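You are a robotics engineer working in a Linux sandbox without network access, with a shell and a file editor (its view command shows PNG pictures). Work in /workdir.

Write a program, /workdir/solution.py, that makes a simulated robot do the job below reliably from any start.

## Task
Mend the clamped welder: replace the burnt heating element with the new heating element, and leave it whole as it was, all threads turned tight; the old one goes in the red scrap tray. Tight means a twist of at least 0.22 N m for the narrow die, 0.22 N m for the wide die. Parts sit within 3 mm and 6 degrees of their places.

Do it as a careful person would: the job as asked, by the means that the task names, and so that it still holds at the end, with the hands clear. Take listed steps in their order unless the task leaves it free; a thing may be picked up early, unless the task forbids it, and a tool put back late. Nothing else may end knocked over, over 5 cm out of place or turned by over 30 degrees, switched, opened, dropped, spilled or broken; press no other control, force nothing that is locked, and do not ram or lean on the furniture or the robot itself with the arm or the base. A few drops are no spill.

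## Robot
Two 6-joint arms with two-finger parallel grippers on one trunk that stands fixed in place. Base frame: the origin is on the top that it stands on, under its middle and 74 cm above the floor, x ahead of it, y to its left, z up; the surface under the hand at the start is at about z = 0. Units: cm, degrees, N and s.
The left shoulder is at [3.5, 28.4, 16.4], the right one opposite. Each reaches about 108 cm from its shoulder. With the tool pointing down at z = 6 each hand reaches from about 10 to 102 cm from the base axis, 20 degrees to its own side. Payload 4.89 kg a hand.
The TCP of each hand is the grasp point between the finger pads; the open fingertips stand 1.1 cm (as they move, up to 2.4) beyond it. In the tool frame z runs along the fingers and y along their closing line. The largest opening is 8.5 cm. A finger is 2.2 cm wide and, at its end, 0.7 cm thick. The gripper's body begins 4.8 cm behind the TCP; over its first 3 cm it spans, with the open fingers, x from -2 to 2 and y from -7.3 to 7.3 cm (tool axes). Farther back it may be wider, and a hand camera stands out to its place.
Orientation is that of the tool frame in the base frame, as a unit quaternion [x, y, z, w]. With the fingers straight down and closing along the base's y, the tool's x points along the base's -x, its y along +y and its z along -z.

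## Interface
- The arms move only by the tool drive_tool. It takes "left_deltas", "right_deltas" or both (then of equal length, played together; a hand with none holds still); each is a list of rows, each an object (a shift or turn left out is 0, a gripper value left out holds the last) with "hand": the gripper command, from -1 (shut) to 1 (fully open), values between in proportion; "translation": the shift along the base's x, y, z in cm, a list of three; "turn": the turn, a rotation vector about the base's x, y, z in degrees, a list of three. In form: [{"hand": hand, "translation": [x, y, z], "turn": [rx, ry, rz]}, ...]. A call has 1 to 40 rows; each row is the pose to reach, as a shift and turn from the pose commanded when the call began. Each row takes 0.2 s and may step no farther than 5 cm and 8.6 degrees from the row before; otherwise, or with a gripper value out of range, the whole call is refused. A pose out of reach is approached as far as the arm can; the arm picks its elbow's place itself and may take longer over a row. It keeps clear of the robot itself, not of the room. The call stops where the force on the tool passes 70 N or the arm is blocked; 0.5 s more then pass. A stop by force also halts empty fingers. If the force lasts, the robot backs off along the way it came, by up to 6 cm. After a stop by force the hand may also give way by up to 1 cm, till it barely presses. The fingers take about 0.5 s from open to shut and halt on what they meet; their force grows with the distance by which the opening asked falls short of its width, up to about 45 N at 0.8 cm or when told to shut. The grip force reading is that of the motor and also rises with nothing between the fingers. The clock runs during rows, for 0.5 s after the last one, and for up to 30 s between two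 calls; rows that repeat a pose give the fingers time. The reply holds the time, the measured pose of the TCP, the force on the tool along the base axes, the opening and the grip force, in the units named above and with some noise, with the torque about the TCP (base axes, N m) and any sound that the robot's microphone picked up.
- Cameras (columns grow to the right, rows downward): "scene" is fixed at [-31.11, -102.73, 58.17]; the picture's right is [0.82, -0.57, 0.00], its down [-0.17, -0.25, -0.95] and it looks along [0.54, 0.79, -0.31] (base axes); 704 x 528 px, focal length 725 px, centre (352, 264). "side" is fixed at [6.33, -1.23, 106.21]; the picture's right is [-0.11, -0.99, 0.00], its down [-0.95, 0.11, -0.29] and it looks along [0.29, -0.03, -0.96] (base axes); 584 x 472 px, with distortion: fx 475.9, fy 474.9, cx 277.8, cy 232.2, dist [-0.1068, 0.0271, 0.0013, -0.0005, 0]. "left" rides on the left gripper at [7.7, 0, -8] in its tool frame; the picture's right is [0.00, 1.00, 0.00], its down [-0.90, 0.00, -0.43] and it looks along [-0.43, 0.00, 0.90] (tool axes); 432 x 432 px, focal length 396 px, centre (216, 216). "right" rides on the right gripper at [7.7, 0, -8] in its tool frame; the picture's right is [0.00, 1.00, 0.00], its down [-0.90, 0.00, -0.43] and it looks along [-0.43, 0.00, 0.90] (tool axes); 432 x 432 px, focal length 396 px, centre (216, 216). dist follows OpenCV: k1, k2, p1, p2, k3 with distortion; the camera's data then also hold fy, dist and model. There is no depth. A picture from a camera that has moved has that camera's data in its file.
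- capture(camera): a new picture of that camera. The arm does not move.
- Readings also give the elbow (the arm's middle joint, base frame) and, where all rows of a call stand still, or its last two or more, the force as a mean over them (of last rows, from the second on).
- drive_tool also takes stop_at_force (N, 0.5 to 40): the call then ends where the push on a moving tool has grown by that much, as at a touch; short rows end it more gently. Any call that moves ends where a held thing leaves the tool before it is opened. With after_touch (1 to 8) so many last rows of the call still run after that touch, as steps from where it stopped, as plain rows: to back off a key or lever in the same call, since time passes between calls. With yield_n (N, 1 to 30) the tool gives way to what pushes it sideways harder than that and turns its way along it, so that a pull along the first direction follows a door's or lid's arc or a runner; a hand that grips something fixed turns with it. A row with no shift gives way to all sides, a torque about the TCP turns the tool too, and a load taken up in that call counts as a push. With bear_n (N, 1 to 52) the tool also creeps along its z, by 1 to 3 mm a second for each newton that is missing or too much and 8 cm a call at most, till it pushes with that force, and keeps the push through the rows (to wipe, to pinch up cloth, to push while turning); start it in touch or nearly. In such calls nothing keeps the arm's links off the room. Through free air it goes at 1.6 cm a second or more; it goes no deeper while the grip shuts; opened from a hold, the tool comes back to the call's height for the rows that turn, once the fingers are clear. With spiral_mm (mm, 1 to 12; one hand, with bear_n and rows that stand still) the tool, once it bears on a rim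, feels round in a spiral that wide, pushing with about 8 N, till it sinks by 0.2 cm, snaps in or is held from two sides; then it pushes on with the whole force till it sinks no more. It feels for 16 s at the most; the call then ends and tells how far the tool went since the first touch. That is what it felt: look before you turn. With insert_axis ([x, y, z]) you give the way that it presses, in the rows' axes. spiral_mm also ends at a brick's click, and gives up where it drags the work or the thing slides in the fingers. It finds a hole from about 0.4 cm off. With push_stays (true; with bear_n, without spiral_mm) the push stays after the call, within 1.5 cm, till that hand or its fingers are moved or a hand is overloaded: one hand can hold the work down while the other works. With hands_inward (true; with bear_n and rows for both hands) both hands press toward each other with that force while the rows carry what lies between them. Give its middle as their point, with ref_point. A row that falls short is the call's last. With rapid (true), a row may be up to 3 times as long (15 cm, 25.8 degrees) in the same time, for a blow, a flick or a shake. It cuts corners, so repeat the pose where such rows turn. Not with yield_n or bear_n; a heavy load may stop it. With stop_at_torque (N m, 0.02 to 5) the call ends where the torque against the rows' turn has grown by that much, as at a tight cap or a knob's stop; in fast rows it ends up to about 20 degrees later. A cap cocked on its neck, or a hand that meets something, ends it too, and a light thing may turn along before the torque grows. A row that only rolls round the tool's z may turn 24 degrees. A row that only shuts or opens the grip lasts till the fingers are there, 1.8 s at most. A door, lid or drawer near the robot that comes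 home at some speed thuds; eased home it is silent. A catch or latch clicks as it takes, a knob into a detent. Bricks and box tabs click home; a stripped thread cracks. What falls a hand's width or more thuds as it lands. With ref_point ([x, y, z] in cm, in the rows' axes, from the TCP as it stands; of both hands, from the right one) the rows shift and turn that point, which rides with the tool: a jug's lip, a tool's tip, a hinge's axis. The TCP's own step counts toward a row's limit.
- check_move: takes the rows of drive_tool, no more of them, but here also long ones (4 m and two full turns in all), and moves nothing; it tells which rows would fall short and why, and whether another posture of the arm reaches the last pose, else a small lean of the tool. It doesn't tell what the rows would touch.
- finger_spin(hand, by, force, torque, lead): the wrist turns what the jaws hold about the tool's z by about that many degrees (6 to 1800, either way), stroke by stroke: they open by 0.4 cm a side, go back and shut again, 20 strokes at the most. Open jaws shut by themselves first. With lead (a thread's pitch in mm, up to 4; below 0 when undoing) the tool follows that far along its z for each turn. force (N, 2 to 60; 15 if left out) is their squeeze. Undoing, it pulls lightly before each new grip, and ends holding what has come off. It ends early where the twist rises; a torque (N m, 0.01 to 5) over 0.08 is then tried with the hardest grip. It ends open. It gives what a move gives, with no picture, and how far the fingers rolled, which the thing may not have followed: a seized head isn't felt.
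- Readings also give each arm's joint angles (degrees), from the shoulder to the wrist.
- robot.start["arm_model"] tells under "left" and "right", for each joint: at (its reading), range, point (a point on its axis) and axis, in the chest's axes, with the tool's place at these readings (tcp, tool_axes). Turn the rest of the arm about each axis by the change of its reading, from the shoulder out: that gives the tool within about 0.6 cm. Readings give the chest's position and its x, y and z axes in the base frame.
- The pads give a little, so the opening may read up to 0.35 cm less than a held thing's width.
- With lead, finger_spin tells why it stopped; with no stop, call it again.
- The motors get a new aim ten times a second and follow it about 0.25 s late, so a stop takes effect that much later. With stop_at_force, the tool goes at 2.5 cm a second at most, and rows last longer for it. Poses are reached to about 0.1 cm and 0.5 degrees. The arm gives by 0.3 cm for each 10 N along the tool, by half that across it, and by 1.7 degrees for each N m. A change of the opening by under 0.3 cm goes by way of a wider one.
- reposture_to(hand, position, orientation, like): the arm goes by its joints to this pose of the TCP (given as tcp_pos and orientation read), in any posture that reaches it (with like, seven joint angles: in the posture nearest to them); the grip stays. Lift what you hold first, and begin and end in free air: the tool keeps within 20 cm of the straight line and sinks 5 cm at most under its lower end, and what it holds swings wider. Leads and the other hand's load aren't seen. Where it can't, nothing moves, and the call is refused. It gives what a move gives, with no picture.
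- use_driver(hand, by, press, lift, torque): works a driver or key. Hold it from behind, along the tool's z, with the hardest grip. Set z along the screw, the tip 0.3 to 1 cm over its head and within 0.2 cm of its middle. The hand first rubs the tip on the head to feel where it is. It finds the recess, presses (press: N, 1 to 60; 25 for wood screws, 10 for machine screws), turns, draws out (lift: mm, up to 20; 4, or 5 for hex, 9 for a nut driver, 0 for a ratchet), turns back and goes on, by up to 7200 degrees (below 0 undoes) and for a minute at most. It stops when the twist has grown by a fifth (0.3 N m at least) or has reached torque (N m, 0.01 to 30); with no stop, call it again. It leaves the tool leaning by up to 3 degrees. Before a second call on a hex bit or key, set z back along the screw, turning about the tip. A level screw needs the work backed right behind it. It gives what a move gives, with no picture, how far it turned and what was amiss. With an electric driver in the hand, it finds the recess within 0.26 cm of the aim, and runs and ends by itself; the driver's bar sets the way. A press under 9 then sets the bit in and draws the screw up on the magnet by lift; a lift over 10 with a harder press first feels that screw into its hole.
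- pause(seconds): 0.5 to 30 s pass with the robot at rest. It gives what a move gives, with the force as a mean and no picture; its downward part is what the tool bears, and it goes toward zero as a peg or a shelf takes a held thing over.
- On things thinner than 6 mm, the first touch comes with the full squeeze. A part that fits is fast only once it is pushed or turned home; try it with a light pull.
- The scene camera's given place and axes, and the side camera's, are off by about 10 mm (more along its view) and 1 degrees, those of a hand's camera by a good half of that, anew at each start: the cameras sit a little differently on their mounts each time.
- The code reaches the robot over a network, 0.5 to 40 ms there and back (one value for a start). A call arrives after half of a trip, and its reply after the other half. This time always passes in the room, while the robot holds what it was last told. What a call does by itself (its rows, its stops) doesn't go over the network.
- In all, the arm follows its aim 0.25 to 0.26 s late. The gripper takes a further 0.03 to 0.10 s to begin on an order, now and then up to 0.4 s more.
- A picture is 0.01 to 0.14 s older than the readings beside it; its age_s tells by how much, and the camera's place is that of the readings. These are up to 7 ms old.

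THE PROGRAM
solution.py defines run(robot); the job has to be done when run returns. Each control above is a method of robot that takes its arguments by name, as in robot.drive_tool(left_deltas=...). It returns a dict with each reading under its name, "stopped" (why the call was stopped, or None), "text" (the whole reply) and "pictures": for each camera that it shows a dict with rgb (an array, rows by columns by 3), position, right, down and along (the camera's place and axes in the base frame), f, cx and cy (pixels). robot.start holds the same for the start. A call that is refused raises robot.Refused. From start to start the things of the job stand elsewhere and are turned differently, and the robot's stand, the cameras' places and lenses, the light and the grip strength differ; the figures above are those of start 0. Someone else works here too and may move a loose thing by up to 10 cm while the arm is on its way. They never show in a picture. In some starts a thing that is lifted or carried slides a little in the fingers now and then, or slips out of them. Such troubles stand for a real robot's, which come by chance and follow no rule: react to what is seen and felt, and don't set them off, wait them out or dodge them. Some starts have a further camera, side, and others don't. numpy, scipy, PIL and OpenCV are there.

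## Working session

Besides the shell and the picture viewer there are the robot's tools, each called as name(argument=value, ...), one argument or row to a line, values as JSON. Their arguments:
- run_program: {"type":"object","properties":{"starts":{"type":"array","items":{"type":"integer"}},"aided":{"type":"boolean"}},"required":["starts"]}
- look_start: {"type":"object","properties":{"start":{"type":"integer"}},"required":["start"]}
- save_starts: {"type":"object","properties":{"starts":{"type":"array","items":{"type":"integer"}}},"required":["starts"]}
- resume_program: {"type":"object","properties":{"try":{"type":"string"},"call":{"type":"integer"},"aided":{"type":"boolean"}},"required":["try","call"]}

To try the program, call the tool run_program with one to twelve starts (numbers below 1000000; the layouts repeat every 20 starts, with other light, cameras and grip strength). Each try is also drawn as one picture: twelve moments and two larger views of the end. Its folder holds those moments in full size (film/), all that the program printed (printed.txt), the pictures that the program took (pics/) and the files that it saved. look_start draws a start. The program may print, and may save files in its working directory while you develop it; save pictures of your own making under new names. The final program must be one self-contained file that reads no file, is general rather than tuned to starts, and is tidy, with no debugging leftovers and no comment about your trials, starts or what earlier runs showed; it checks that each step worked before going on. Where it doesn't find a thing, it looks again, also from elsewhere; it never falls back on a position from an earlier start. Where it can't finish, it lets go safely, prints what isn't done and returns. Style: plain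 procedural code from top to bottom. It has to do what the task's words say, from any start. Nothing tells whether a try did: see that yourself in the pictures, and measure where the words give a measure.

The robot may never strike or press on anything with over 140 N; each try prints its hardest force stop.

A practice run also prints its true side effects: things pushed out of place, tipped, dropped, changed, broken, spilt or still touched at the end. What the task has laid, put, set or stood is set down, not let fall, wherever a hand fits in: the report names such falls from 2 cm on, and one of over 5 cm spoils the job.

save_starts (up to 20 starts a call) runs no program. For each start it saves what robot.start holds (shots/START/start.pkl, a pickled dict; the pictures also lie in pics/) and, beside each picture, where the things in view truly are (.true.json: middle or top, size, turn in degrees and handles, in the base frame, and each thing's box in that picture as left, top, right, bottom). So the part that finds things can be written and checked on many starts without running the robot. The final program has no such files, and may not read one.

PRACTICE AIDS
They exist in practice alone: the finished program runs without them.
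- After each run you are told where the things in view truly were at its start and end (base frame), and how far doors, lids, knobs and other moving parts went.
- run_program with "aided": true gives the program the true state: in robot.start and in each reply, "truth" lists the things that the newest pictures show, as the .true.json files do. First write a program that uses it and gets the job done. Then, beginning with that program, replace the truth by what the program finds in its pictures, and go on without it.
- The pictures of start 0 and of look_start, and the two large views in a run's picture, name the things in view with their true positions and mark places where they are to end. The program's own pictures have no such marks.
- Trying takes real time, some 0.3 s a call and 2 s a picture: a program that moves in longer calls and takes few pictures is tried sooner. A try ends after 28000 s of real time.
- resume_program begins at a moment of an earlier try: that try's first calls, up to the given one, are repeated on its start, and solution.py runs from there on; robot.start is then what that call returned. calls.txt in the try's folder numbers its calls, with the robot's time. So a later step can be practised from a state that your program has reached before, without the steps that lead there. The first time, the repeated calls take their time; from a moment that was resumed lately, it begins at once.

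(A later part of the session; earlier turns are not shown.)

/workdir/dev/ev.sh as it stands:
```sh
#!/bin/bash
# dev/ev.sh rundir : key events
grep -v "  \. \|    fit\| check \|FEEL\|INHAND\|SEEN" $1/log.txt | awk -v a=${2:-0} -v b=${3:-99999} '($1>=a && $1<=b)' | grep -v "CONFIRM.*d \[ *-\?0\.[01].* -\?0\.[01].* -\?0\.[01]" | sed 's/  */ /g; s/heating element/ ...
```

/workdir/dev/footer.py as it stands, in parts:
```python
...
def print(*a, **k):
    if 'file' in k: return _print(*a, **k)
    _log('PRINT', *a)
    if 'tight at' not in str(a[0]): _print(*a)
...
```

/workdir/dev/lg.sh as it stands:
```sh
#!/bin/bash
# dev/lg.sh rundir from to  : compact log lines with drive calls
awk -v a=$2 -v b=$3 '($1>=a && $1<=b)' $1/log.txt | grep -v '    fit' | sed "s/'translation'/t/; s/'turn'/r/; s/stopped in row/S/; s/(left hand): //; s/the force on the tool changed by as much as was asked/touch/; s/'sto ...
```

View /workdir/dev/v1.png

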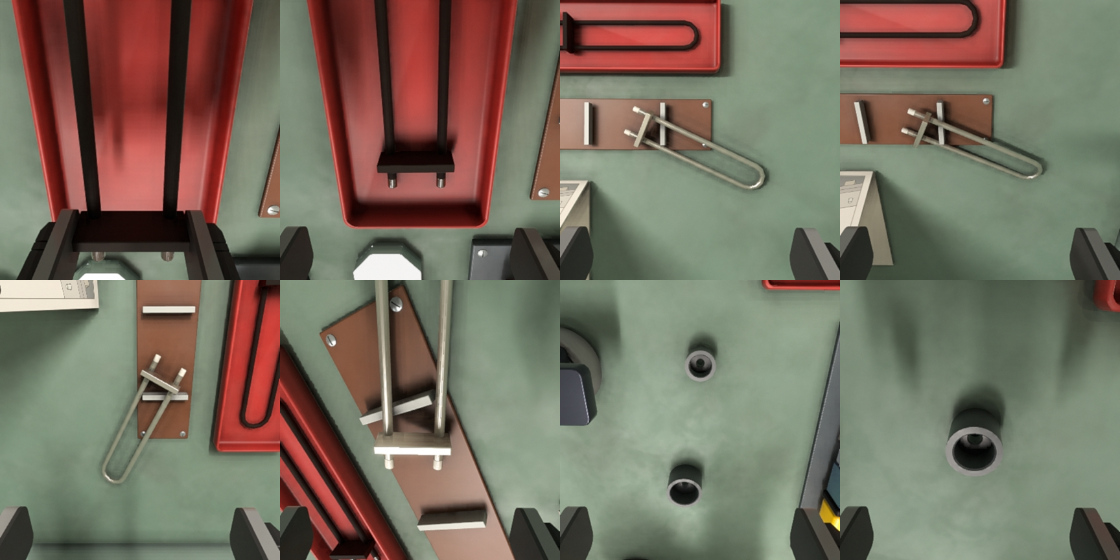

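resume_program(
  try="runs/043_start214",
  call=297,
  aided=true,
)

```text
start 214: the program ran to its end; ended at 757 s after 87 calls; force stops 0; side effects: none; picture: runs/045_start214/film.png
truly, at the start (base frame, cm): new heating element middle [42.1, 13.8, 2.0], turned -103.0 degrees; upper half plate middle [38.2, -3.0, 4.8], turned -90.0 degrees; terminal guard middle [38.2, -14.1, 4.4], turned -90.0 degrees; narrow die middle [38.2, 1.0, 6.9], turned -90.0 degrees; wide die middle [38.2, -7.0, 7.2], turned -90.0 degrees; red scrap tray top [28.7, 21.5, 0.4], turned -90.0 degrees; leaflet middle [59.9, 2.9, 13.3], turned -95.0 degrees; red scrap tray middle [28.7, 21.5, 1.1], turned -90.0 degrees
truly, at the end (base frame, cm): new heating element middle [42.1, 13.8, 2.0], turned -103.0 degrees; upper half plate middle [31.6, -3.7, 1.1], turned -89.0 degrees; porcelain bridge middle [38.2, -14.2, 5.1], turned -90.0 degrees; terminal guard middle [26.1, -16.5, 1.8], turned -90.0 degrees; narrow die middle [17.3, 1.0, 1.5], turned -167.0 degrees; wide die middle [16.7, -13.3, 1.8], turned -143.0 degrees; burnt heating element middle [38.1, -5.3, 4.7], turned -90.0 degrees; red scrap tray top [28.7, 21.5, 0.4], turned -90.0 degrees; leaflet middle [59.9, 2.9, 13.3], turned -95.0 degrees; red scrap tray middle [28.7, 21.5, 1.1], turned -90.0 degrees
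setback: the upper half plate had to be pushed clear
setback: the upper half plate had to be pushed clear
setback: the upper half plate had to be pushed clear
CRASH                 ~~~~~~~~~^^^^^^^^^^^^^^^^^^
  File "solution.py", line 1718, in f
    try: out = g(*a, **k)
               ~^^^^^^^^^
  File "solution.py", line 1641, in move_part
    raise Setback(f"too many setbacks with the {name}")
<run_path>.Setback: too many setbacks with the upper half plate

t=757
```

```bash
cd /workdir; dev/ev.sh runs/045_start214 | grep -v RECOG; grep -A9 DRAG runs/045_start214/log.txt | grep  "stop_at_force" | cut -c1-230
```

```text
 18 576.0 LOCATE upper half plate [32.34 -3.47 0.65] y-90.3 t10.2 T [32.2, -3.5, 1.2] y-90.0 t12 z[0.0, 2.4]
 20 576.0 DRAG upper half plate [31.94 6.43 3.47] y-90.3 t0.0 [-0.02 -4. 0. ]
 23 611.3 CONFIRM upper half plate [32.32 -3.47 0.63] y-90.2 t10.4 d [-0. -0.02 -0.01] T [32.2, -3.5, 1.2] y-90.0 t12 z[0.0, 2.4]
 27 622.8 PRINT setback: the upper half plate had to be pushed clear
 47 646.1 LOCATE upper half plate [31.85 -7.4 0.55] y-90.3 t7.6 T [31.8, -7.4, 1.1] y-90.0 t9 z[0.0, 2.2]
 49 646.1 DRAG upper half plate [ 31.44 -17.3 3.36] y89.7 t0.0 [0.02 4. 0. ]
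 51 675.2 CONFIRM upper half plate [31.87 -7.4 0.55] y-90.3 t7.9 d [-0. 0.02 -0. ] T [31.8, -7.4, 1.1] y-90.0 t9 z[0.0, 2.2]
 55 684.9 PRINT setback: the upper half plate had to be pushed clear
 76 713.0 LOCATE upper half plate [31.85 -7.21 0.58] y-90.2 t8.0 T [31.8, -7.3, 1.1] y-90.0 t9 z[0.0, 2.2]
 78 713.0 DRAG upper half plate [ 31.47 -17.11 3.42] y89.8 t0.0 [ 0.01 4. -0. ]
 80 738.1 CONFIRM upper half plate [31.87 -7.22 0.57] y-90.1 t8.2 d [ 0. 0.01 -0.01] T [31.8, -7.3, 1.1] y-90.0 t9 z[0.0, 2.2]
 84 749.5 PRINT setback: the upper half plate had to be pushed clear
 87 757.0 move_part RAISED too many setbacks with the upper half plate
 87 757.0 Traceback (most recent call last):
  25  619.4   . 16 {'translation': [0.03, -0.25, -6.08]} {'stop_at_force': 5} [31.97, 6.27, 3.47] F [0.0, 0.0, 0.0] T [0.01, 0.01, 0.01] g 0.0 31.3 j -53.9 
  26  621.9   . 10 {'translation': [-0.02, -4.0, 0.0]} {'stop_at_force': 10} [32.04, 2.16, 3.46] F [-0.2, 1.3, 0.6] T [0.01, 0.02, -0.01] g 0.0 29.3 j -49.7 
  53  682.8   . 16 {'translation': [0.08, -0.12, -6.03]} {'stop_at_force': 5} [31.46, -17.31, 3.38] F [-1.7, 1.5, 5.2] T [-0.04, -0.21, 0.03] g 0.01 31.3 j 144.8 
  54  683.9   . 10 {'translation': [0.02, 4.0, 0.0]} {'stop_at_force': 10} [31.46, -17.07, 3.32] F [-0.2, -0.6, -0.8] T [0.04, -0.01, 0.0] g 0.01 31.2 j 144.5 stopped in row 3 (left hand): the force on the tool changed by as much 
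  82  746.0   . 15 {'translation': [-0.05, -0.2, -5.78]} {'stop_at_force': 5} [31.54, -17.24, 3.53] F [-0.5, 0.6, 0.1] T [0.03, -0.05, -0.02] g 0.0 31.4 j 144.5 
  83  748.6   . 10 {'translation': [0.01, 4.0, -0.0]} {'stop_at_force': 10} [31.5, -13.26, 3.56] F [0.0, -0.9, 0.3] T [-0.03, 0.01, 0.01] g 0.0 31.4 j 142.4 
```

```bash
cd /workdir; dev/lg.sh runs/031_start122 503 516 215 | grep -v FEEL; python3 - <<'EOF'
import difflib
def load(d):
    L=[l.split() for l in open('/workdir/runs/%s/calls.txt'%d)]; L=[l for l in L if l[0].isdigit()]
    return [(int(b[0]),b[3],round(float(b[1])-float(a[1]),1)) for a,b in zip(L,L[1:])]
import collections
for d in ('031_start122','042_start208','043_start3348','044_start208'):
    C=load(d)
    # die strokes: open, roll back, go, shut, roll
    out=[]
    for i in range(3,len(C)-2):
        if 3.0<=C[i-2][2]<=3.6 and 0.6<=C[i-1][2]<=1.3 and C[i+1][2]>=3.0 and C[i][1]=='drive_tool': out.append('%d:%.1f'%(C[i][0],C[i][2]))
    print(d,' '.join(out))
EOF
```

```text
 503  914.1   . 1 {'hand': 0.46} [38.23, -6.93, 8.82] F [-0.1, 0.1, -0.6] T [-0.01, 0.04, -0.01] g 6.14 0.1 j -164.1 
 504  917.4   . 14 {t: [0.0, 0.0, 0.0], r: [-0.0, 0.0, 328.1]} [38.3, -6.95, 8.77] F [0.3, -0.7, 0.0] T [0.02, 0.0, -0.01] g 6.14 0.1 j 164.4 
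 505  918.4   . 2 {t: [-0.02, -0.01, -0.02], r: [-0.11, -0.2, -0.05]} [38.26, -6.93, 8.78] F [0.6, 0.1, 0.2] T [0.04, -0.01, 0.01] g 6.14 0.2 j 164.3 
 506  919.8   . 1 {'hand': -1.0} [38.21, -7.0, 8.8] F [-1.6, -2.0, 0.2] T [0.02, 0.15, -0.04] g 4.89 37.6 j 164.3 
 507  923.2   . 14 {t: [-0.01, -0.01, -0.11], r: [-0.0, -0.0, -328.0]} {'stop_at_torque': 0.2} [38.17, -7.0, 8.67] F [-1.6, -3.6, -0.5] T [0.1, -0.18, 0.03] g 4.89 37.7 j -164.0 
 508  924.6   . 1 {'hand': 0.46} [38.17, -7.0, 8.66] F [0.9, -0.1, -0.7] T [0.02, 0.01, 0.01] g 6.16 0.1 j -164.2 
 509  928.0   . 14 {t: [0.0, 0.0, 0.0], r: [-0.0, -0.0, 328.2]} [38.24, -6.98, 8.61] F [-0.1, -0.8, 0.4] T [-0.01, 0.01, 0.01] g 6.16 0.1 j 164.6 
 510  928.9   . 2 {t: [0.04, 0.02, 0.03], r: [0.38, 0.44, 0.05]} [38.26, -6.94, 8.61] F [-0.5, -0.3, -0.3] T [0.03, -0.01, -0.01] g 6.16 0.0 j 164.4 
 511  929.7   . 1 {'hand': -1.0} [38.21, -7.06, 8.7] F [-1.0, -0.2, 0.4] T [-0.18, 0.5, 0.04] g 4.85 38.5 j 164.4 S 1 the force on the tool passed its limit at 70 N (the readings
 512  935.3   . 36 {t: [-0.01, 0.01, -0.11], r: [0.0, -0.0, -288.0]} {'stop_at_torque': 0.12} [38.17, -6.98, 8.63] F [0.2, 0.0, 0.4] T [-0.15, 0.61, -0.25] g 4.85 38.6 j -24.8 S 25 the torque grew by the amount aske
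 513  936.2   . 2 {r: [0.0, 0.0, -2.5]} [38.18, -6.98, 8.62] F [1.1, -1.7, -0.9] T [-0.07, -0.41, 0.37] g 4.85 38.2 j -26.4 
 514  937.1   . 2 {r: [0.0, 0.0, -2.5]} [38.18, -6.98, 8.62] F [-2.3, 0.5, 1.2] T [0.23, -0.51, 0.28] g 4.85 38.4 j -28.7 
 515  938.1   . 2 {r: [0.0, 0.0, -2.5]} [38.18, -6.98, 8.61] F [-2.3, 0.2, 1.8] T [0.18, -0.26, 0.34] g 4.85 38.6 j -31.0 
 516  939.0   . 2 {r: [0.0, 0.0, -2.5]} [38.18, -6.98, 8.61] F [-1.3, 0.8, 2.0] T [0.04, 0.51, 0.34] g 4.85 38.7 j -33.5 
031_start122 54:0.9 60:1.4 66:1.1 72:1.5 75:1.0 78:1.5 81:1.0 84:1.4 112:1.5 115:1.0 118:1.5 124:1.4 130:1.5 136:1.5 142:1.4 486:1.5 491:1.5 496:1.5 501:1.4 506:1.4 511:0.8 547:1.5 552:1.0 557:1.5 562:1.0 567:0.9 572:1.4
042_start208 51:1.0 54:0.8 57:1.0 60:1.4 63:1.0 66:1.4 72:1.4 75:0.9 78:1.4 84:1.1 109:0.9 112:1.4 118:1.4 124:1.4 130:1.4 136:1.4 142:1.6 385:1.5 390:1.4 395:1.4 400:1.5 405:1.4 410:1.4 446:1.4 451:1.4 456:1.5 461:1.4 466:1.4 471:1.4
043_start3348 54:0.9 60:1.4 66:1.4 72:1.5 75:0.9 78:1.4 81:0.9 84:1.4 112:1.4 118:1.4 121:0.9 124:1.5 127:1.0 130:1.6 133:1.0 136:1.4 142:1.5 380:1.4 385:1.4 390:1.4 395:1.4 400:1.5 405:1.5 438:1.4 443:1.4 448:1.4 453:1.4 458:1.4 463:1.4
044_start208 54:0.9 57:1.0 60:1.4 63:1.0 66:0.9 72:1.4 78:1.4 84:1.4 109:1.0 112:1.6 115:1.0 118:1.4 121:0.9 124:1.4 130:1.6 133:1.0 136:1.4 139:0.9 142:1.4 376:1.5 381:1.4 386:1.4 391:1.6 396:1.5 401:1.5 437:1.4 442:1.5 447:1.5 452:1.5 457:1.4 462:1.4
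```

```bash
cd /workdir; ls; ls src; wc -l src/*; cat dev/build.sh; diff -r src dev/src_042 && echo same; ls runs | tail -30
```

```text
__pycache__
dev
pics
runs
shots
solution.py
src
start0
00_head.py
10_geometry.py
20_shapes.py
30_vision.py
40_motion.py
50_finding.py
55_gripping.py
60_job.py
    7 src/00_head.py
  221 src/10_geometry.py
  121 src/20_shapes.py
  244 src/30_vision.py
  281 src/40_motion.py
  248 src/50_finding.py
  247 src/55_gripping.py
  316 src/60_job.py
 1685 total
#!/bin/bash
# dev/build.sh [final | extra.py]
cd /workdir; cat src/*.py > solution.py
if [ "$1" != final ]; then cat dev/footer.py $1 >> solution.py; fi
python3 -m py_compile solution.py && wc -l solution.py
same
040_start142
041_start142
042_start200
042_start201
042_start202
042_start203
042_start204
042_start205
042_start206
042_start207
042_start208
042_start209
042_start210
042_start211
043_start1227
043_start212
043_start213
043_start214
043_start215
043_start216
043_start217
043_start218
043_start219
043_start3348
043_start5566
043_start7789
044_start1227
044_start208
044_start214
045_start214
```

```bash
cd /workdir; cat src/00_head.py src/10_geometry.py src/20_shapes.py
```

```text
"""Replaces the burnt heating element of the clamped welder, with the left arm and its camera.

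The dies, the terminal guard, the upper half plate and the porcelain bridge come off and wait on
the table; the burnt element goes into the scrap tray; the new one goes in and the rest goes back
in the leaflet's order.  Things are found by fitting edge models of them to the pictures.
Units are cm, degrees and N; poses are 4 x 4 matrices in the base frame.
"""
import math
from contextlib import suppress
from itertools import islice, product, repeat
from types import SimpleNamespace

import cv2
import numpy as np
from scipy import fft, ndimage
from scipy.spatial import ConvexHull
from scipy.spatial.transform import Rotation


# ---------------------------------------------------------------- poses

def frame(position=(0, 0, 0), turn=(0, 0, 0)):
    """A 4 x 4 pose from a position and a rotation vector in degrees."""
    pose = np.eye(4)
    pose[:3, :3] = Rotation.from_rotvec(np.array(turn, float), degrees=True).as_matrix()
    pose[:3, 3] = position
    return pose


def upright(x, y, z, yaw=0.0):
    return frame((x, y, z), (0, 0, yaw))


def inverse(pose):
    return np.linalg.inv(pose)


def carry(pose, points):
    """Points given in a frame, seen from outside it."""
    return np.asarray(points, float) @ pose[:3, :3].T + pose[:3, 3]


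def turn_of(pose):
    return Rotation.from_matrix(pose[:3, :3]).as_rotvec(degrees=True)


def yaw_of(pose):
    return math.degrees(math.atan2(pose[1, 0], pose[0, 0]))


def tilt_of(pose):
    return math.degrees(math.acos(np.clip(pose[2, 2], -1, 1)))


def apart(first, second):
    """Distance and angle between two poses."""
    between = inverse(first) @ second
    return np.linalg.norm(between[:3, 3]), np.linalg.norm(turn_of(between))


def alike(first, second, distance, angle):
    return np.less(apart(first, second), (distance, angle)).all()


def raised(pose, height):
    return frame((0, 0, height)) @ pose


def at_height(pose, height):
    return raised(pose, height - pose[2, 3])


def backed_off(tool, distance):
    return tool @ frame((0, 0, -distance))


def unit(vectors):
    return vectors / (np.linalg.norm(vectors, axis=-1, keepdims=True) + 1e-12)


# ---------------------------------------------------------------- shapes
# A shape has edge samples (point, tangent and the normals of the two faces
# that meet there) and convex solids (rows of bounding planes).

SAMPLE_STEP = 0.2
GRAZING = 0.2
UP = np.array([0.0, 0.0, 1.0])


def samples(*columns):
    return np.stack(np.broadcast_arrays(*columns), axis=-2).reshape(-1, 4, 3)


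def walk(path):
    """Evenly spaced points along a polyline in the xy plane, with their tangents."""
    path = np.c_[np.array(path, float), np.zeros(len(path))]
    sides = np.diff(path, axis=0)
    ends = np.cumsum(np.linalg.norm(sides, axis=1))
    way = np.arange(SAMPLE_STEP / 2, ends[-1], SAMPLE_STEP)
    side = np.searchsorted(ends, way)
    tangents = unit(sides)[side]
    return path[side + 1] - tangents * (ends[side] - way)[:, None], tangents


def prism(outline, low, high):
    """An upright prism over a counter-clockwise outline; its solid holds only for a convex one."""
    points, tangents = walk(outline + outline[:1])
    outward = np.cross(tangents, UP)
    corners = np.c_[outline, np.zeros(len(outline))]
    walls = unit(np.cross(np.roll(corners, -1, axis=0) - corners, UP))
    heights = np.arange(low + SAMPLE_STEP / 2, high, SAMPLE_STEP)[:, None, None]
    edges = [samples(points + high * UP, tangents, outward, UP),
             samples(points + low * UP, tangents, outward, -UP),
             samples(corners + heights * UP, UP, walls, np.roll(walls, 1, axis=0))]
    planes = np.r_[np.c_[walls, -(walls * corners).sum(1)], [[0, 0, 1, -high], [0, 0, -1, low]]]
    return {"edges": np.concatenate(edges), "solids": [planes]}


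def marking(outline, height):
    """A closed line on a level face, such as the rim of a hole; at height 0 it is on the underside."""
    points, tangents = walk(outline + outline[:1])
    face = UP if height else -UP
    return {"edges": samples(points + height * UP, tangents, face, 0.5 * face), "solids": []}


def tube(path, height, radius):
    """A round rod along a level path; only its silhouette shows."""
    points, tangents = walk(path)
    outward = np.cross(tangents, UP)

    def around(shift):
        angles = np.radians(np.arange(0, 360, 15) + shift)[:, None, None]
        return np.cos(angles) * outward + np.sin(angles) * UP

    surface = points + height * UP + radius * around(0)
    core, solids = 0.7 * radius, []
    for start, end in zip(np.array(path), np.array(path[1:])):
        side = core * unit(end - start)[::-1] * (-1, 1)
        solids += prism([start - side, end - side, end + side, start + side], height - core, height + core)["solids"]
    return {"edges": samples(surface, tangents, around(-7.5), around(7.5)), "solids": solids}


def arc(x, y, radius, first, last, count):
    return [(x + radius * math.cos(a), y + radius * math.sin(a))
            for a in np.radians(np.linspace(first, last, count))]


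def circle(x, y, radius):
    return arc(x, y, radius, 0, 360, 37)[:-1]


def oblong(near, far, half_width, y=0.0):
    return [(near, y - half_width), (far, y - half_width), (far, y + half_width), (near, y + half_width)]


def rounded(length, width, radius):
    x, y = length / 2 - radius, width / 2 - radius
    return (arc(x, y, radius, 0, 90, 5) + arc(-x, y, radius, 90, 180, 5)
            + arc(-x, -y, radius, 180, 270, 5) + arc(x, -y, radius, 270, 360, 5))


def joined(*shapes):
    return {"edges": np.concatenate([shape["edges"] for shape in shapes]),
            "solids": [solid for shape in shapes for solid in shape["solids"]]}


def posed(shape, pose):
    edges = shape["edges"] @ pose[:3, :3].T
    edges[:, 0] += pose[:3, 3]
    return {"edges": edges, "solids": [solid @ inverse(pose) for solid in shape["solids"]]}


def unseen(shape):
    """A shape that hides and blocks but whose edges aren't looked for."""
    return {"edges": shape["edges"][:0], "solids": shape["solids"]}


def block(near, far, half_width, low, high, y=0.0):
    return unseen(prism(oblong(near, far, half_width, y), low, high))


def wire(shape):
    """A shape whose edges are looked for but which hides nothing."""
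    return {"edges": shape["edges"], "solids": []}


def visible_edges(shape, eye, screens=()):
    """The edge samples that show from the point eye, past the shape itself and the screens."""
    edges = shape["edges"]
    first, second = (edges[:, 2:] * unit(eye - edges[:, 0])[:, None]).sum(2).T
    sharp = (edges[:, 2] * edges[:, 3]).sum(1) < 0.7
    marked = np.linalg.norm(edges[:, 3], axis=1) < 0.7
    edges = edges[((first > 0) != (second > 0)) | sharp & (first > GRAZING * marked)]
    for planes in [*shape["solids"], *screens]:
        depth = edges[:, 0] @ planes[:, :3].T + planes[:, 3] + 0.02
        slope = (eye - edges[:, 0]) @ planes[:, :3].T + 1e-9
        crossing = -depth / slope
        enters = np.where(slope < 0, crossing, 0).max(1, initial=0)
        leaves = np.where(slope > 0, crossing, 1).min(1, initial=1)
        edges = edges[enters >= leaves]
    return edges


def clearance(points, solids):
    """About how far each point is outside all the solids, up to 5 cm."""
    middle, half = (points.max(0) + points.min(0)) / 2, np.ptp(points, axis=0) / 2
    least = np.full(len(points), 5.0)
    for planes in solids:
        if (planes[:, :3] @ middle + planes[:, 3] - np.abs(planes[:, :3]) @ half).max() < 5:
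            least = np.minimum(least, (planes[:, :3] @ points.T + planes[:, 3:]).max(0))
    return least


def tops(points, solids, margin=0.0):
    """For each point, the top of the highest solid over or under it; the solids are grown by margin."""
    top = np.full(len(points), -np.inf)
    for planes in solids:
        slopes = planes[:, 2] + 1e-9
        levels = (margin - planes[:, 3] - points[:, :2] @ planes[:, :2].T) / slopes
        low, high = levels[:, slopes < 0].max(1), levels[:, slopes > 0].min(1)
        top = np.where(low < high, np.maximum(top, high), top)
    return top


def lattice(low, high, step=1.0):
    """Points that fill a box."""
    ticks = [np.linspace(first, last, 2 + int((last - first) / step)) for first, last in zip(low, high)]
    return np.stack(np.meshgrid(*ticks), axis=-1).reshape(-1, 3)


# ---------------------------------------------------------------- the things of the job
# The welder's frame lies on the table under the middle of the heating plate, with x towards
# the handle.  A part's frame lies under its middle and is parallel to the welder's when fitted.

def guard_shape(length=4.55, half=2.79, height=3.6, wall=0.2):
    section = [(-half, 0), (wall - half, 0), (wall - half, height - wall), (half - wall, height - wall),
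               (half - wall, 0), (half, 0), (half, height), (-half, height)]
    lying = frame(turn=(0, 0, 90)) @ frame(turn=(90, 0, 0))
    return joined(posed(wire(prism(section, -length / 2, length / 2)), lying),
                  block(-length / 2, length / 2, half, height - wall, height),
                  *[block(-length / 2, length / 2, wall / 2, 0, height, side * (half - wall / 2)) for side in (-1, 1)])


FLANGE = 7.54
PLATE_OUTLINE = [(-8.5, -1.28), (-6.4, -2.8), (8.5, -2.8), (8.5, 2.8), (-6.4, 2.8), (-8.5, 1.28)]
PLATE = joined(prism(PLATE_OUTLINE, 0, 1.2), *[marking(circle(x, 0, 0.46), z) for x in (-4, 4) for z in (0, 1.2)],
               *[marking(arc(-5.35, 0, y, 90, 270, 9) + [(8.5, -y), (8.5, y)], 0) for y in (1.3, 2.06)])
BRIDGE = joined(prism(oblong(-0.7, 0.7, 2.2), 0, 1.2),
                *[marking(circle(0, y, 0.25), z) for y in (-0.6, 0.6) for z in (0, 1.2)])
ELEMENT = joined(tube([(FLANGE - 0.26, 1.7)] + arc(-7.8, 0, 1.7, 90, 270, 7) + [(FLANGE - 0.26, -1.7)], 0.29, 0.29),
                 prism(oblong(FLANGE - 0.26, FLANGE + 0.26, 2.39), 0, 1.9),
                 *[tube([(FLANGE + 0.26, y), (9.95, y)], 0.29, 0.3) for y in (-1.7, 1.7)])
TRAY_FLOOR = 0.4
TRAY = joined(wire(prism(rounded(25, 10, 1.0), 0, 2.2)), block(-12, 12, 4.6, 0, TRAY_FLOOR),
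              *[block(-12, 12, 0.25, 0, 2.2, y) for y in (-4.7, 4.7)],
              *[block(x - 0.25, x + 0.25, 4.5, 0, 2.2) for x in (-12.2, 12.2)])
BODY = joined(prism(oblong(-9, 27.95, 5), 0, 0.8),
              *[marking(circle(-8.2, y, 0.4), 0.85) for y in (-4.2, 4.2)],
              unseen(prism(PLATE_OUTLINE, 3.0, 4.2)),
              *[block(x - 0.35, x + 0.35, 0.35, 4.2, 6.4) for x in (-4, 4)],
              *[block(x - 1.25, x + 1.25, 2.0, 0.8, 3.0) for x in (-5, 5)],
              block(8.5, 13.6, 2.3, 2.6, 3.6), block(11.05, 11.35, 0.75, 3.6, 5.3),
              block(13.6, 19, 3.0, 1.8, 6.6), block(19, 28.5, 1.9, 1.8, 6.1), block(20.1, 21.9, 3.5, 0.8, 7.2))


def pinch(axis, width, *middles):
    """Pairs of opposite faces for the fingers: a frame between them whose y is the axis, and the width."""
    turn = {"x": (0, 0, 90), "y": (0, 0, 0), "z": (90, 0, 0)}[axis]
    return [(frame(middle, turn), width) for middle in middles]


def part(shape, size, tint, seat=(0, 0), grip=None, pinches=(), push=8, symmetry=360, twin=np.eye(4)):
    """size: length, width and height; tint: its colour against the grey of the dies; seat: x and z in the welder;
    grip: x and z of the fingertips; push: the force that seats it; symmetry: the turn after which it looks
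    the same, 0 if it is round; twin: a turn after which it only has nearly the same outline."""
    edges, size = shape["edges"], np.array(size)
    return SimpleNamespace(
        shape=shape, size=size, tint=np.array(tint), seat=frame((seat[0], 0, seat[1])), grip=grip, pinches=pinches,
        push=push, symmetry=symmetry, twin=twin, middle=size[2] / 2 * UP,
        skin=edges[:, 0] - 0.15 * (edges[:, 2] + edges[:, 3]), radii=np.sqrt(size @ size - size ** 2) / 2.5,
        bulk=lattice(size * (-0.5, -0.5, 0), size * (0.5, 0.5, 1)))


def flipped(height):
    return frame((0, 0, height), (180, 0, 0))


def die(width, bore, height, tint, x, tips):
    shape = joined(prism(circle(0, 0, width / 2), 0, height),
                   marking(circle(0, 0, bore / 2), height), marking(circle(0, 0, 0.46), 0))
    pinches = pinch("y", width, (0, 0, height / 2)) + pinch("z", height, (0.3 * width, 0, height / 2))
    return part(shape, (width, width, height), tint, (x, 5.4), (0, tips), pinches, symmetry=0, twin=flipped(height))


def element(tint):
    pinches = (pinch("y", 4.78, (FLANGE, 0, 0.95)) + pinch("y", 3.98, *[(x, 0, 0.29) for x in (-4, 1, 5)])
               + pinch("x", 0.52, *[(FLANGE, y, 1.3) for y in (-1.5, 0, 1.5)]))
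    return part(ELEMENT, (19.8, 4.78, 1.9), tint, (2.39, 3.8), (FLANGE + 0.1, 0.4), pinches, twin=flipped(0.58))


NARROW, WIDE, GUARD, UPPER = "narrow die", "wide die", "terminal guard", "upper half plate"
PORCELAIN, BURNT, NEW, SCRAP = "porcelain bridge", "burnt heating element", "new heating element", "scrap tray"
PARTS = {
    NARROW: die(3.5, 2.5, 2.88, (0, 0, 0.1), -4, 0.8),
    WIDE: die(5.0, 4.12, 3.54, (0, 0, 0), 4, 1.0),
    GUARD: part(guard_shape(), (4.55, 5.58, 3.6), (-0.17, 0.06, 0.15), (11.1, 2.65), (0, 1.4),
                pinch("y", 5.58, (0, 0, 1.8)) + pinch("x", 4.55, (0, 0, 3.3), (0, -2.4, 2), (0, 2.4, 2)),
                push=14, symmetry=180),
    UPPER: part(PLATE, (17, 5.6, 1.2), (0.01, -0.02, 0.6), (0, 4.2), (0, 0.2),
                pinch("y", 5.6, *[(x, 0, 0.6) for x in (-5.5, -3, 0, 3, 6.5)])
                + pinch("z", 1.2, *[(x, y, 0.6) for x in (-5.5, 0, 6.5) for y in (-1.9, 1.9)], (-8, 0, 0.6)),
                twin=flipped(1.2)),
    PORCELAIN: part(BRIDGE, (1.4, 4.4, 1.2), (0.04, -0.04, 0.8), (11.2, 4.5), (0.4, 0.2),
                    pinch("y", 4.4, (0, 0, 0.6)) + pinch("x", 1.4, *[(0, y, 0.6) for y in (-1.4, 0, 1.4)])
                    + pinch("z", 1.2, *[(0, y, 0.6) for y in (-1.4, 0, 1.4)]),
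                    symmetry=180, twin=frame((-0.6, 0, 0.6), (0, 90, 0))),
    BURNT: element((0.14, -0.07, -0.7)),
    NEW: element((0.04, -0.08, 0.65)),
    SCRAP: part(TRAY, (25, 10, 2.2), (1.02, -0.1, -0.6), symmetry=180),
}
WELDER = joined(BODY, posed(prism(PLATE_OUTLINE, 0, 2.4), frame((0, 0, 3.0))),
                *[posed(PARTS[name].shape, PARTS[name].seat) for name in (NARROW, WIDE, GUARD)])

TOOL_DOWN = frame(turn=(0, 180, 0))
WIDEST = 8.5


def tip_reach(gap):
    """How far the fingertips stand beyond the TCP at this opening."""
    return float(np.interp(gap, [2, 3.5, 5.05, 5.63, 7.05, 8.53], [2.4, 2.29, 2.09, 1.97, 1.62, 1.06]))


def fingers(gap, margin):
    """The two fingers in the tool's frame, grown by a margin."""
    inner, outer, tip = gap / 2 - margin, gap / 2 + 0.7 + margin, tip_reach(gap) + margin
    side = [(inner, -6), (outer + 2.6, -6), (outer + 2.6, tip - 4.5), (outer, tip), (inner, tip)]
    finger = posed(prism(side, -1.1 - margin, 1.1 + margin), frame(turn=(90, 0, 0)))
    return joined(*[posed(finger, frame(turn=(0, 0, turn))) for turn in (-90, 90)])


def hand_points(gap):
    """Points on the fingers and, with some margin, round the palm, the camera and the wrist, in the tool's frame."""
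    finger = lattice((-1.1, 0, -7), (1.1, 1, 0), 0.55)
    finger[:, 1] = gap / 2 + finger[:, 1] * np.interp(finger[:, 2], (-4.5, -2, 0), (3.3, 1.3, 0.7))
    finger[:, 2] += tip_reach(gap)
    palm = lattice((-2.2, -7.5, -7.8), (2.2, 7.5, -4.6), 2.5)
    camera = lattice((5, -2.6, -12), (10.6, 2.6, -6.4), 2.5)
    wrist = lattice((-5.5, -4.5, -24), (4.5, 4.5, -9), 4.5)
    return np.concatenate([finger, finger * (1, -1, 1), palm, camera, wrist])
```

```bash
cd /workdir; cat src/40_motion.py
```

```text
# ---------------------------------------------------------------- moving the arm

SHOULDER = np.array([6.0, 42.0, 16.4])
UPPER_ARM, FOREARM, WRIST_OFFSET, WRIST_DROP, HAND_LENGTH = 42.5, 39.2, 13.4, 10.0, 24.2
WRIST_RANGE = 168
ELBOW_ROOM, SHOULDER_ROOM = 51.3, 26.5
HIGH, LOW, ROOM, SAG = 11.4, 3.0, 1.2, 0.12
EMPTY = 0.2


class Setback(Exception):
    """A step didn't work out."""


def reading_pose(reply, hand):
    pose = frame(reply[hand + "_tcp_pos"])
    pose[:3, :3] = Rotation.from_quat(reply[hand + "_orientation"]).as_matrix()
    return pose


def read(job, reply):
    job.reply = reply
    job.tool = reading_pose(reply, "left")
    job.gap = reply["left_finger_gap"]
    job.wrist = reply["left_joint angles"][-1]


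def drive(job, rows, **options):
    """Plays rows on the left arm and tells whether all of them ran.  Notices a part that is lost or has turned."""
    try:
        read(job, job.robot.drive_tool(left_deltas=rows, **options))
    except job.robot.Refused as refusal:
        raise Setback(f"a move was refused ({refusal})") from refusal
    if job.held:
        name = job.held
        job.places[name] = job.tool @ job.in_hand
        if abs(job.gap - job.held_width) > 0.3:
            read(job, job.robot.drive_tool(left_deltas=[{"hand": -1.0}]))
            job.held_width = job.gap
            if job.gap > EMPTY:
                raise Setback(f"the {name} has turned in the fingers")
            job.held = None
            raise Setback(f"the {name} slipped out of the fingers")
    return job.reply["stopped"] is None


def rows_through(start, poses):
    """The rows that lead from start through the poses; their turns may go past half a turn."""
    rows, last = [], np.zeros(3)
    for pose in poses:
        turn = turn_of(pose @ inverse(start))
        last = min(turn, turn - 360 * unit(turn), key=lambda option: math.dist(option, last))
        rows.append({"translation": (pose[:3, 3] - start[:3, 3]).tolist(), "turn": last.tolist()})
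    return rows


def wrist_of(tool):
    return carry(tool, (0, 0, -HAND_LENGTH))


def arm_heading(tool):
    """The direction in which the arm stretches to reach this pose."""
    x, y, _ = wrist_of(tool) - SHOULDER
    return math.degrees(math.atan2(y, x) + math.asin(min(1, WRIST_OFFSET / math.hypot(x, y))))


def wrist_axis(tool):
    """The direction of the short link from the end of the forearm to the wrist."""
    return unit(np.cross(tool[:3, 2], upright(0, 0, 0, arm_heading(tool))[:3, 1]))


def forearm_end(tool):
    return wrist_of(tool) - WRIST_DROP * wrist_axis(tool)


def leftmost(tool):
    """How far to the left the elbow or the wrist stands at this pose."""
    out = upright(0, 0, 0, arm_heading(tool))[:3, 0]
    end = forearm_end(tool) - SHOULDER
    span = math.hypot(end @ out, end[2])
    bend = math.acos(np.clip((UPPER_ARM ** 2 + span ** 2 - FOREARM ** 2) / (2 * UPPER_ARM * span), -1, 1))
    elbow = UPPER_ARM * math.cos(math.atan2(end[2], end @ out) + bend)
    return SHOULDER[1] + max(elbow * out[1], (end @ out) * out[1])


def off_the_wall(job, tool, pivot, allowed=-math.inf):
    """The pose, leaned about the point pivot as far as it takes to keep the arm off the wall on the left."""
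    limit = SHOULDER[1] + 5 if job.welder is None else job.welder[1, 3] + ELBOW_ROOM
    for lean in range(30):
        leaned = frame(pivot, (lean, lean, 0)) @ frame(-pivot) @ tool
        if leftmost(leaned) < max(limit, allowed):
            break
    return leaned


def wrist_angle(tool):
    x, y, _ = -wrist_axis(tool) @ tool[:3, :3]
    return math.degrees(math.atan2(y, x))


def at_wrist(tool, angle):
    """The same tool pose, rolled so that the wrist stands at this angle."""
    return tool @ upright(0, 0, 0, wrist_angle(tool) - angle)


def pivot_of(job):
    """The point of the tool that moves straight: the middle of the held part, or else the TCP."""
    return job.in_hand[:3, 3] * bool(job.held)


def course(start, end, pivot, step=3.5, turn=7.5):
    """Poses from start to end: the point pivot of the tool goes straight, and the wrist stays in its range."""
    swing = wrist_angle(end) + arm_heading(end) - wrist_angle(start) - arm_heading(start)
    lean = turn_of(inverse(upright(0, 0, 0, swing) @ start) @ end)
    first, last = carry(start, pivot), carry(end, pivot)
    count = math.ceil(max(np.linalg.norm(last - first) / step, (abs(swing) + np.linalg.norm(lean)) / turn) - 0.01)
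    poses = []
    for share in np.arange(1, count + 1) / max(count, 1):
        pose = upright(0, 0, 0, swing * share) @ start @ frame(turn=lean * share)
        pose[:3, 3] += first + (last - first) * share - carry(pose, pivot)
        poses.append(pose)
    return poses


def route(job, targets, step=3.5):
    """Poses through the targets, with the arm no nearer to the wall than it may be, or than it is now."""
    legs = zip([job.tool, *targets], targets)
    poses = [pose for start, end in legs for pose in course(start, end, pivot_of(job), step)]
    return [off_the_wall(job, pose, pose[:3, 3], leftmost(job.tool) + 0.1) for pose in poses]


def go(job, *targets):
    """Moves through the targets and comes to rest.  If the arm doesn't get through, it goes back the way it came."""
    poses = [job.tool]
    for pose in route(job, targets):
        poses += course(poses[-1], pose, pivot_of(job), 3.7, 7.9)
    poses.append(poses[-1])
    for first in range(0, len(poses) - 1, 22):
        leg = poses[first + 1:first + 23]
        if not drive(job, rows_through(poses[first], leg)) or not alike(job.tool, leg[-1], 1.5, 5):
            reached = first + np.argmin([np.dot(apart(job.tool, pose), (2, 1)) for pose in [poses[first], *leg]])
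            way_back = course(job.tool, poses[reached], pivot_of(job)) + poses[reached::-1]
            drive(job, rows_through(job.tool, way_back[:20]))
            raise Setback("the arm didn't get through")


def settle(job, target, tolerance):
    """Goes to a pose and corrects what the arm has missed it by, sideways and at the held part's middle."""
    go(job, target)
    for _ in range(6):
        shift = (carry(target, pivot_of(job)) - carry(job.tool, pivot_of(job))) * (1, 1, 0)
        turn = turn_of(target @ inverse(job.tool))
        turn *= np.abs(turn) > (0.45, 0.45, 0.25)
        if np.abs(shift).max() < tolerance and not turn.any():
            break
        drive(job, [{"translation": (0.7 * shift).tolist(), "turn": (0.7 * turn).tolist()}] * 2)


def surroundings(job, name):
    """The solids of the welder and of all the things but this one."""
    others = [posed(PARTS[other].shape, pose) for other, pose in job.places.items() if other != name]
    return joined(posed(BODY, job.welder), *others)["solids"]


def over_everything(job, tool):
    """The pose at the least height where the hand and its load clear all things, even if the load sags."""
    load = carry(tool @ job.in_hand, PARTS[job.held].bulk)
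    load[:, 2] -= SAG * np.maximum(np.linalg.norm(load[:, :2] - tool[:2, 3], axis=1) - 4, 0)
    points = np.r_[load, carry(tool, hand_points(job.gap))]
    ground = np.maximum(tops(points, surroundings(job, job.held), ROOM), job.table + LOW)
    return raised(tool, (ground - points[:, 2]).max())


def in_lane(pose, x):
    """The leaflet stands behind the welder, so turns and sideways ways are made no farther out than x."""
    return frame((min(0, x - pose[0, 3]), 0, 0)) @ pose


def aloft(job, tool):
    """The pose, raised as far as it takes for the empty hand to pass over everything."""
    return raised(tool, max(0, job.table + HIGH - carry(tool, hand_points(WIDEST))[:, 2].min()))


def erect(job, tool):
    """For a hand that leans much, the upright pose in which it has room to turn and travel."""
    if tilt_of(tool @ TOOL_DOWN) < 30:
        return tool
    down = at_wrist(frame(tool[:3, 3]) @ TOOL_DOWN, wrist_angle(tool))
    return frame(carry(tool, pivot_of(job)) - carry(down, pivot_of(job))) @ down


def travel(job, target):
    """Takes the hand up, across and down to the target."""
    height = max(aloft(job, job.tool)[2, 3], aloft(job, target)[2, 3])
    ends = [at_height(job.tool, height), at_height(target, height)]
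    ends[1:1] = [erect(job, pose) for pose in ends]
    if job.welder is not None and abs(target[1, 3] - job.tool[1, 3]) > 10:
        ends[2:2] = [in_lane(pose, job.welder[0, 3] + 9) for pose in ends[1:3]]
    go(job, *ends, target)


def transport(job, place):
    """Carries the held part over a place, low over what lies on the way, and turns it at the lower end."""
    grip = inverse(job.in_hand)
    ends = [job.tool @ job.in_hand, place]
    if not alike(at_height(ends[0], 0), at_height(place, 0), 3, 20):
        ends[1:1] = [erect(job, pose @ grip) @ job.in_hand for pose in ends]
    if np.linalg.norm((ends[0] - place)[:2, 3]) > 3.1:
        start, end = [in_lane(pose, max(job.welder[0, 3], SHOULDER[0] + SHOULDER_ROOM)) for pose in ends[1:3]]
        low, high = sorted((start, end), key=lambda pose: pose[2, 3])
        middle = frame(low[:3, 3] - high[:3, 3]) @ high
        if abs(wrist_angle(high @ grip)) > 110:
            swing = arm_heading(middle @ grip) - arm_heading(high @ grip)
            middle = upright(*low[:3, 3], swing) @ frame(-high[:3, 3]) @ high
        ends[2:2] = [start, middle, end]
    poses = route(job, [at_height(pose, ends[0][2, 3]) @ grip for pose in ends[1:]], 1.8)
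    poses = [over_everything(job, pose) for pose in [job.tool, *poses]]
    heights = ndimage.maximum_filter1d([pose[2, 3] for pose in poses], 3)
    go(job, *map(at_height, poses, heights), poses[-1])


def arm_has_room(job, tool):
    """Whether at this pose the wrist is in its range and clear of the table, the leaflet, the walls and the robot."""
    x, y, z = wrist_of(tool)
    return (abs(wrist_angle(tool)) < WRIST_RANGE
            and min(z, forearm_end(tool)[2]) > job.table + 15
            and x < job.welder[0, 3] + min(27, 0.75 * (z - job.table))
            and leftmost(tool) < job.welder[1, 3] + ELBOW_ROOM
            and math.dist((x, y), SHOULDER[:2]) > (19 if z > job.table + 35 else SHOULDER_ROOM - 3)
            and math.hypot(x, y / 1.6) > 12)


def reachable(job, target):
    if not arm_has_room(job, target):
        return False
    approach = [backed_off(target, distance) for distance in (6, 3, 0)]
    poses = course(job.tool, aloft(job, approach[0]), np.zeros(3), 14, 30) + approach
    reply = job.robot.check_move(left_deltas=rows_through(job.tool, poses))
    return "every row is in reach" in reply["text"]


def feel(job, shift, force, step):
    """Moves straight in steps until the push has grown by force.  Tells whether it touched."""
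    count = min(40, math.ceil(np.linalg.norm(shift) / step))
    rows = [{"translation": (np.array(shift) * (i + 1) / count).tolist()} for i in range(count)]
    return not drive(job, rows, stop_at_force=force)


def roll(job, angle, rise=0.0, step=23.8, **options):
    """Turns the hand about the vertical through the held part, rising evenly meanwhile."""
    axis = carry(job.tool, pivot_of(job))
    count = max(1, math.ceil(abs(angle) / step))
    poses = [upright(*axis + rise * share * UP, angle * share) @ frame(-axis) @ job.tool
             for share in np.arange(1, count + 1) / count]
    return drive(job, rows_through(job.tool, poses), **options)


def open_to(job, gap):
    job.held = None
    if abs(job.gap - gap) > 0.3:
        drive(job, [{"hand": min(1.0, 2 * gap / WIDEST - 1)}])


def shut_on(job, name, width, in_hand, tolerance=0.4):
    opening = job.gap
    drive(job, [{"hand": -1.0}])
    if job.gap < EMPTY or abs(job.gap - width) > tolerance:
        open_to(job, opening)
        raise Setback(f"the fingers didn't close on the {name}")
    job.held, job.held_width, job.in_hand = name, job.gap, in_hand


def stow_right_arm(job):
    """Swings the right arm out to the side, where it leaves the left one the most room."""
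    tool, axis = reading_pose(job.reply, "right"), SHOULDER * (1, -1, 1)
    shift = axis + (40, 0, 26) - tool[:3, 3]
    poses = [frame(shift * share) @ tool for share in np.linspace(0, 1, 16)]
    poses += [upright(*axis, -turn) @ frame((turn / 8, 0, 0) - axis) @ poses[-1] for turn in range(5, 96, 5)]
    read(job, job.robot.drive_tool(right_deltas=rows_through(tool, poses)))
```

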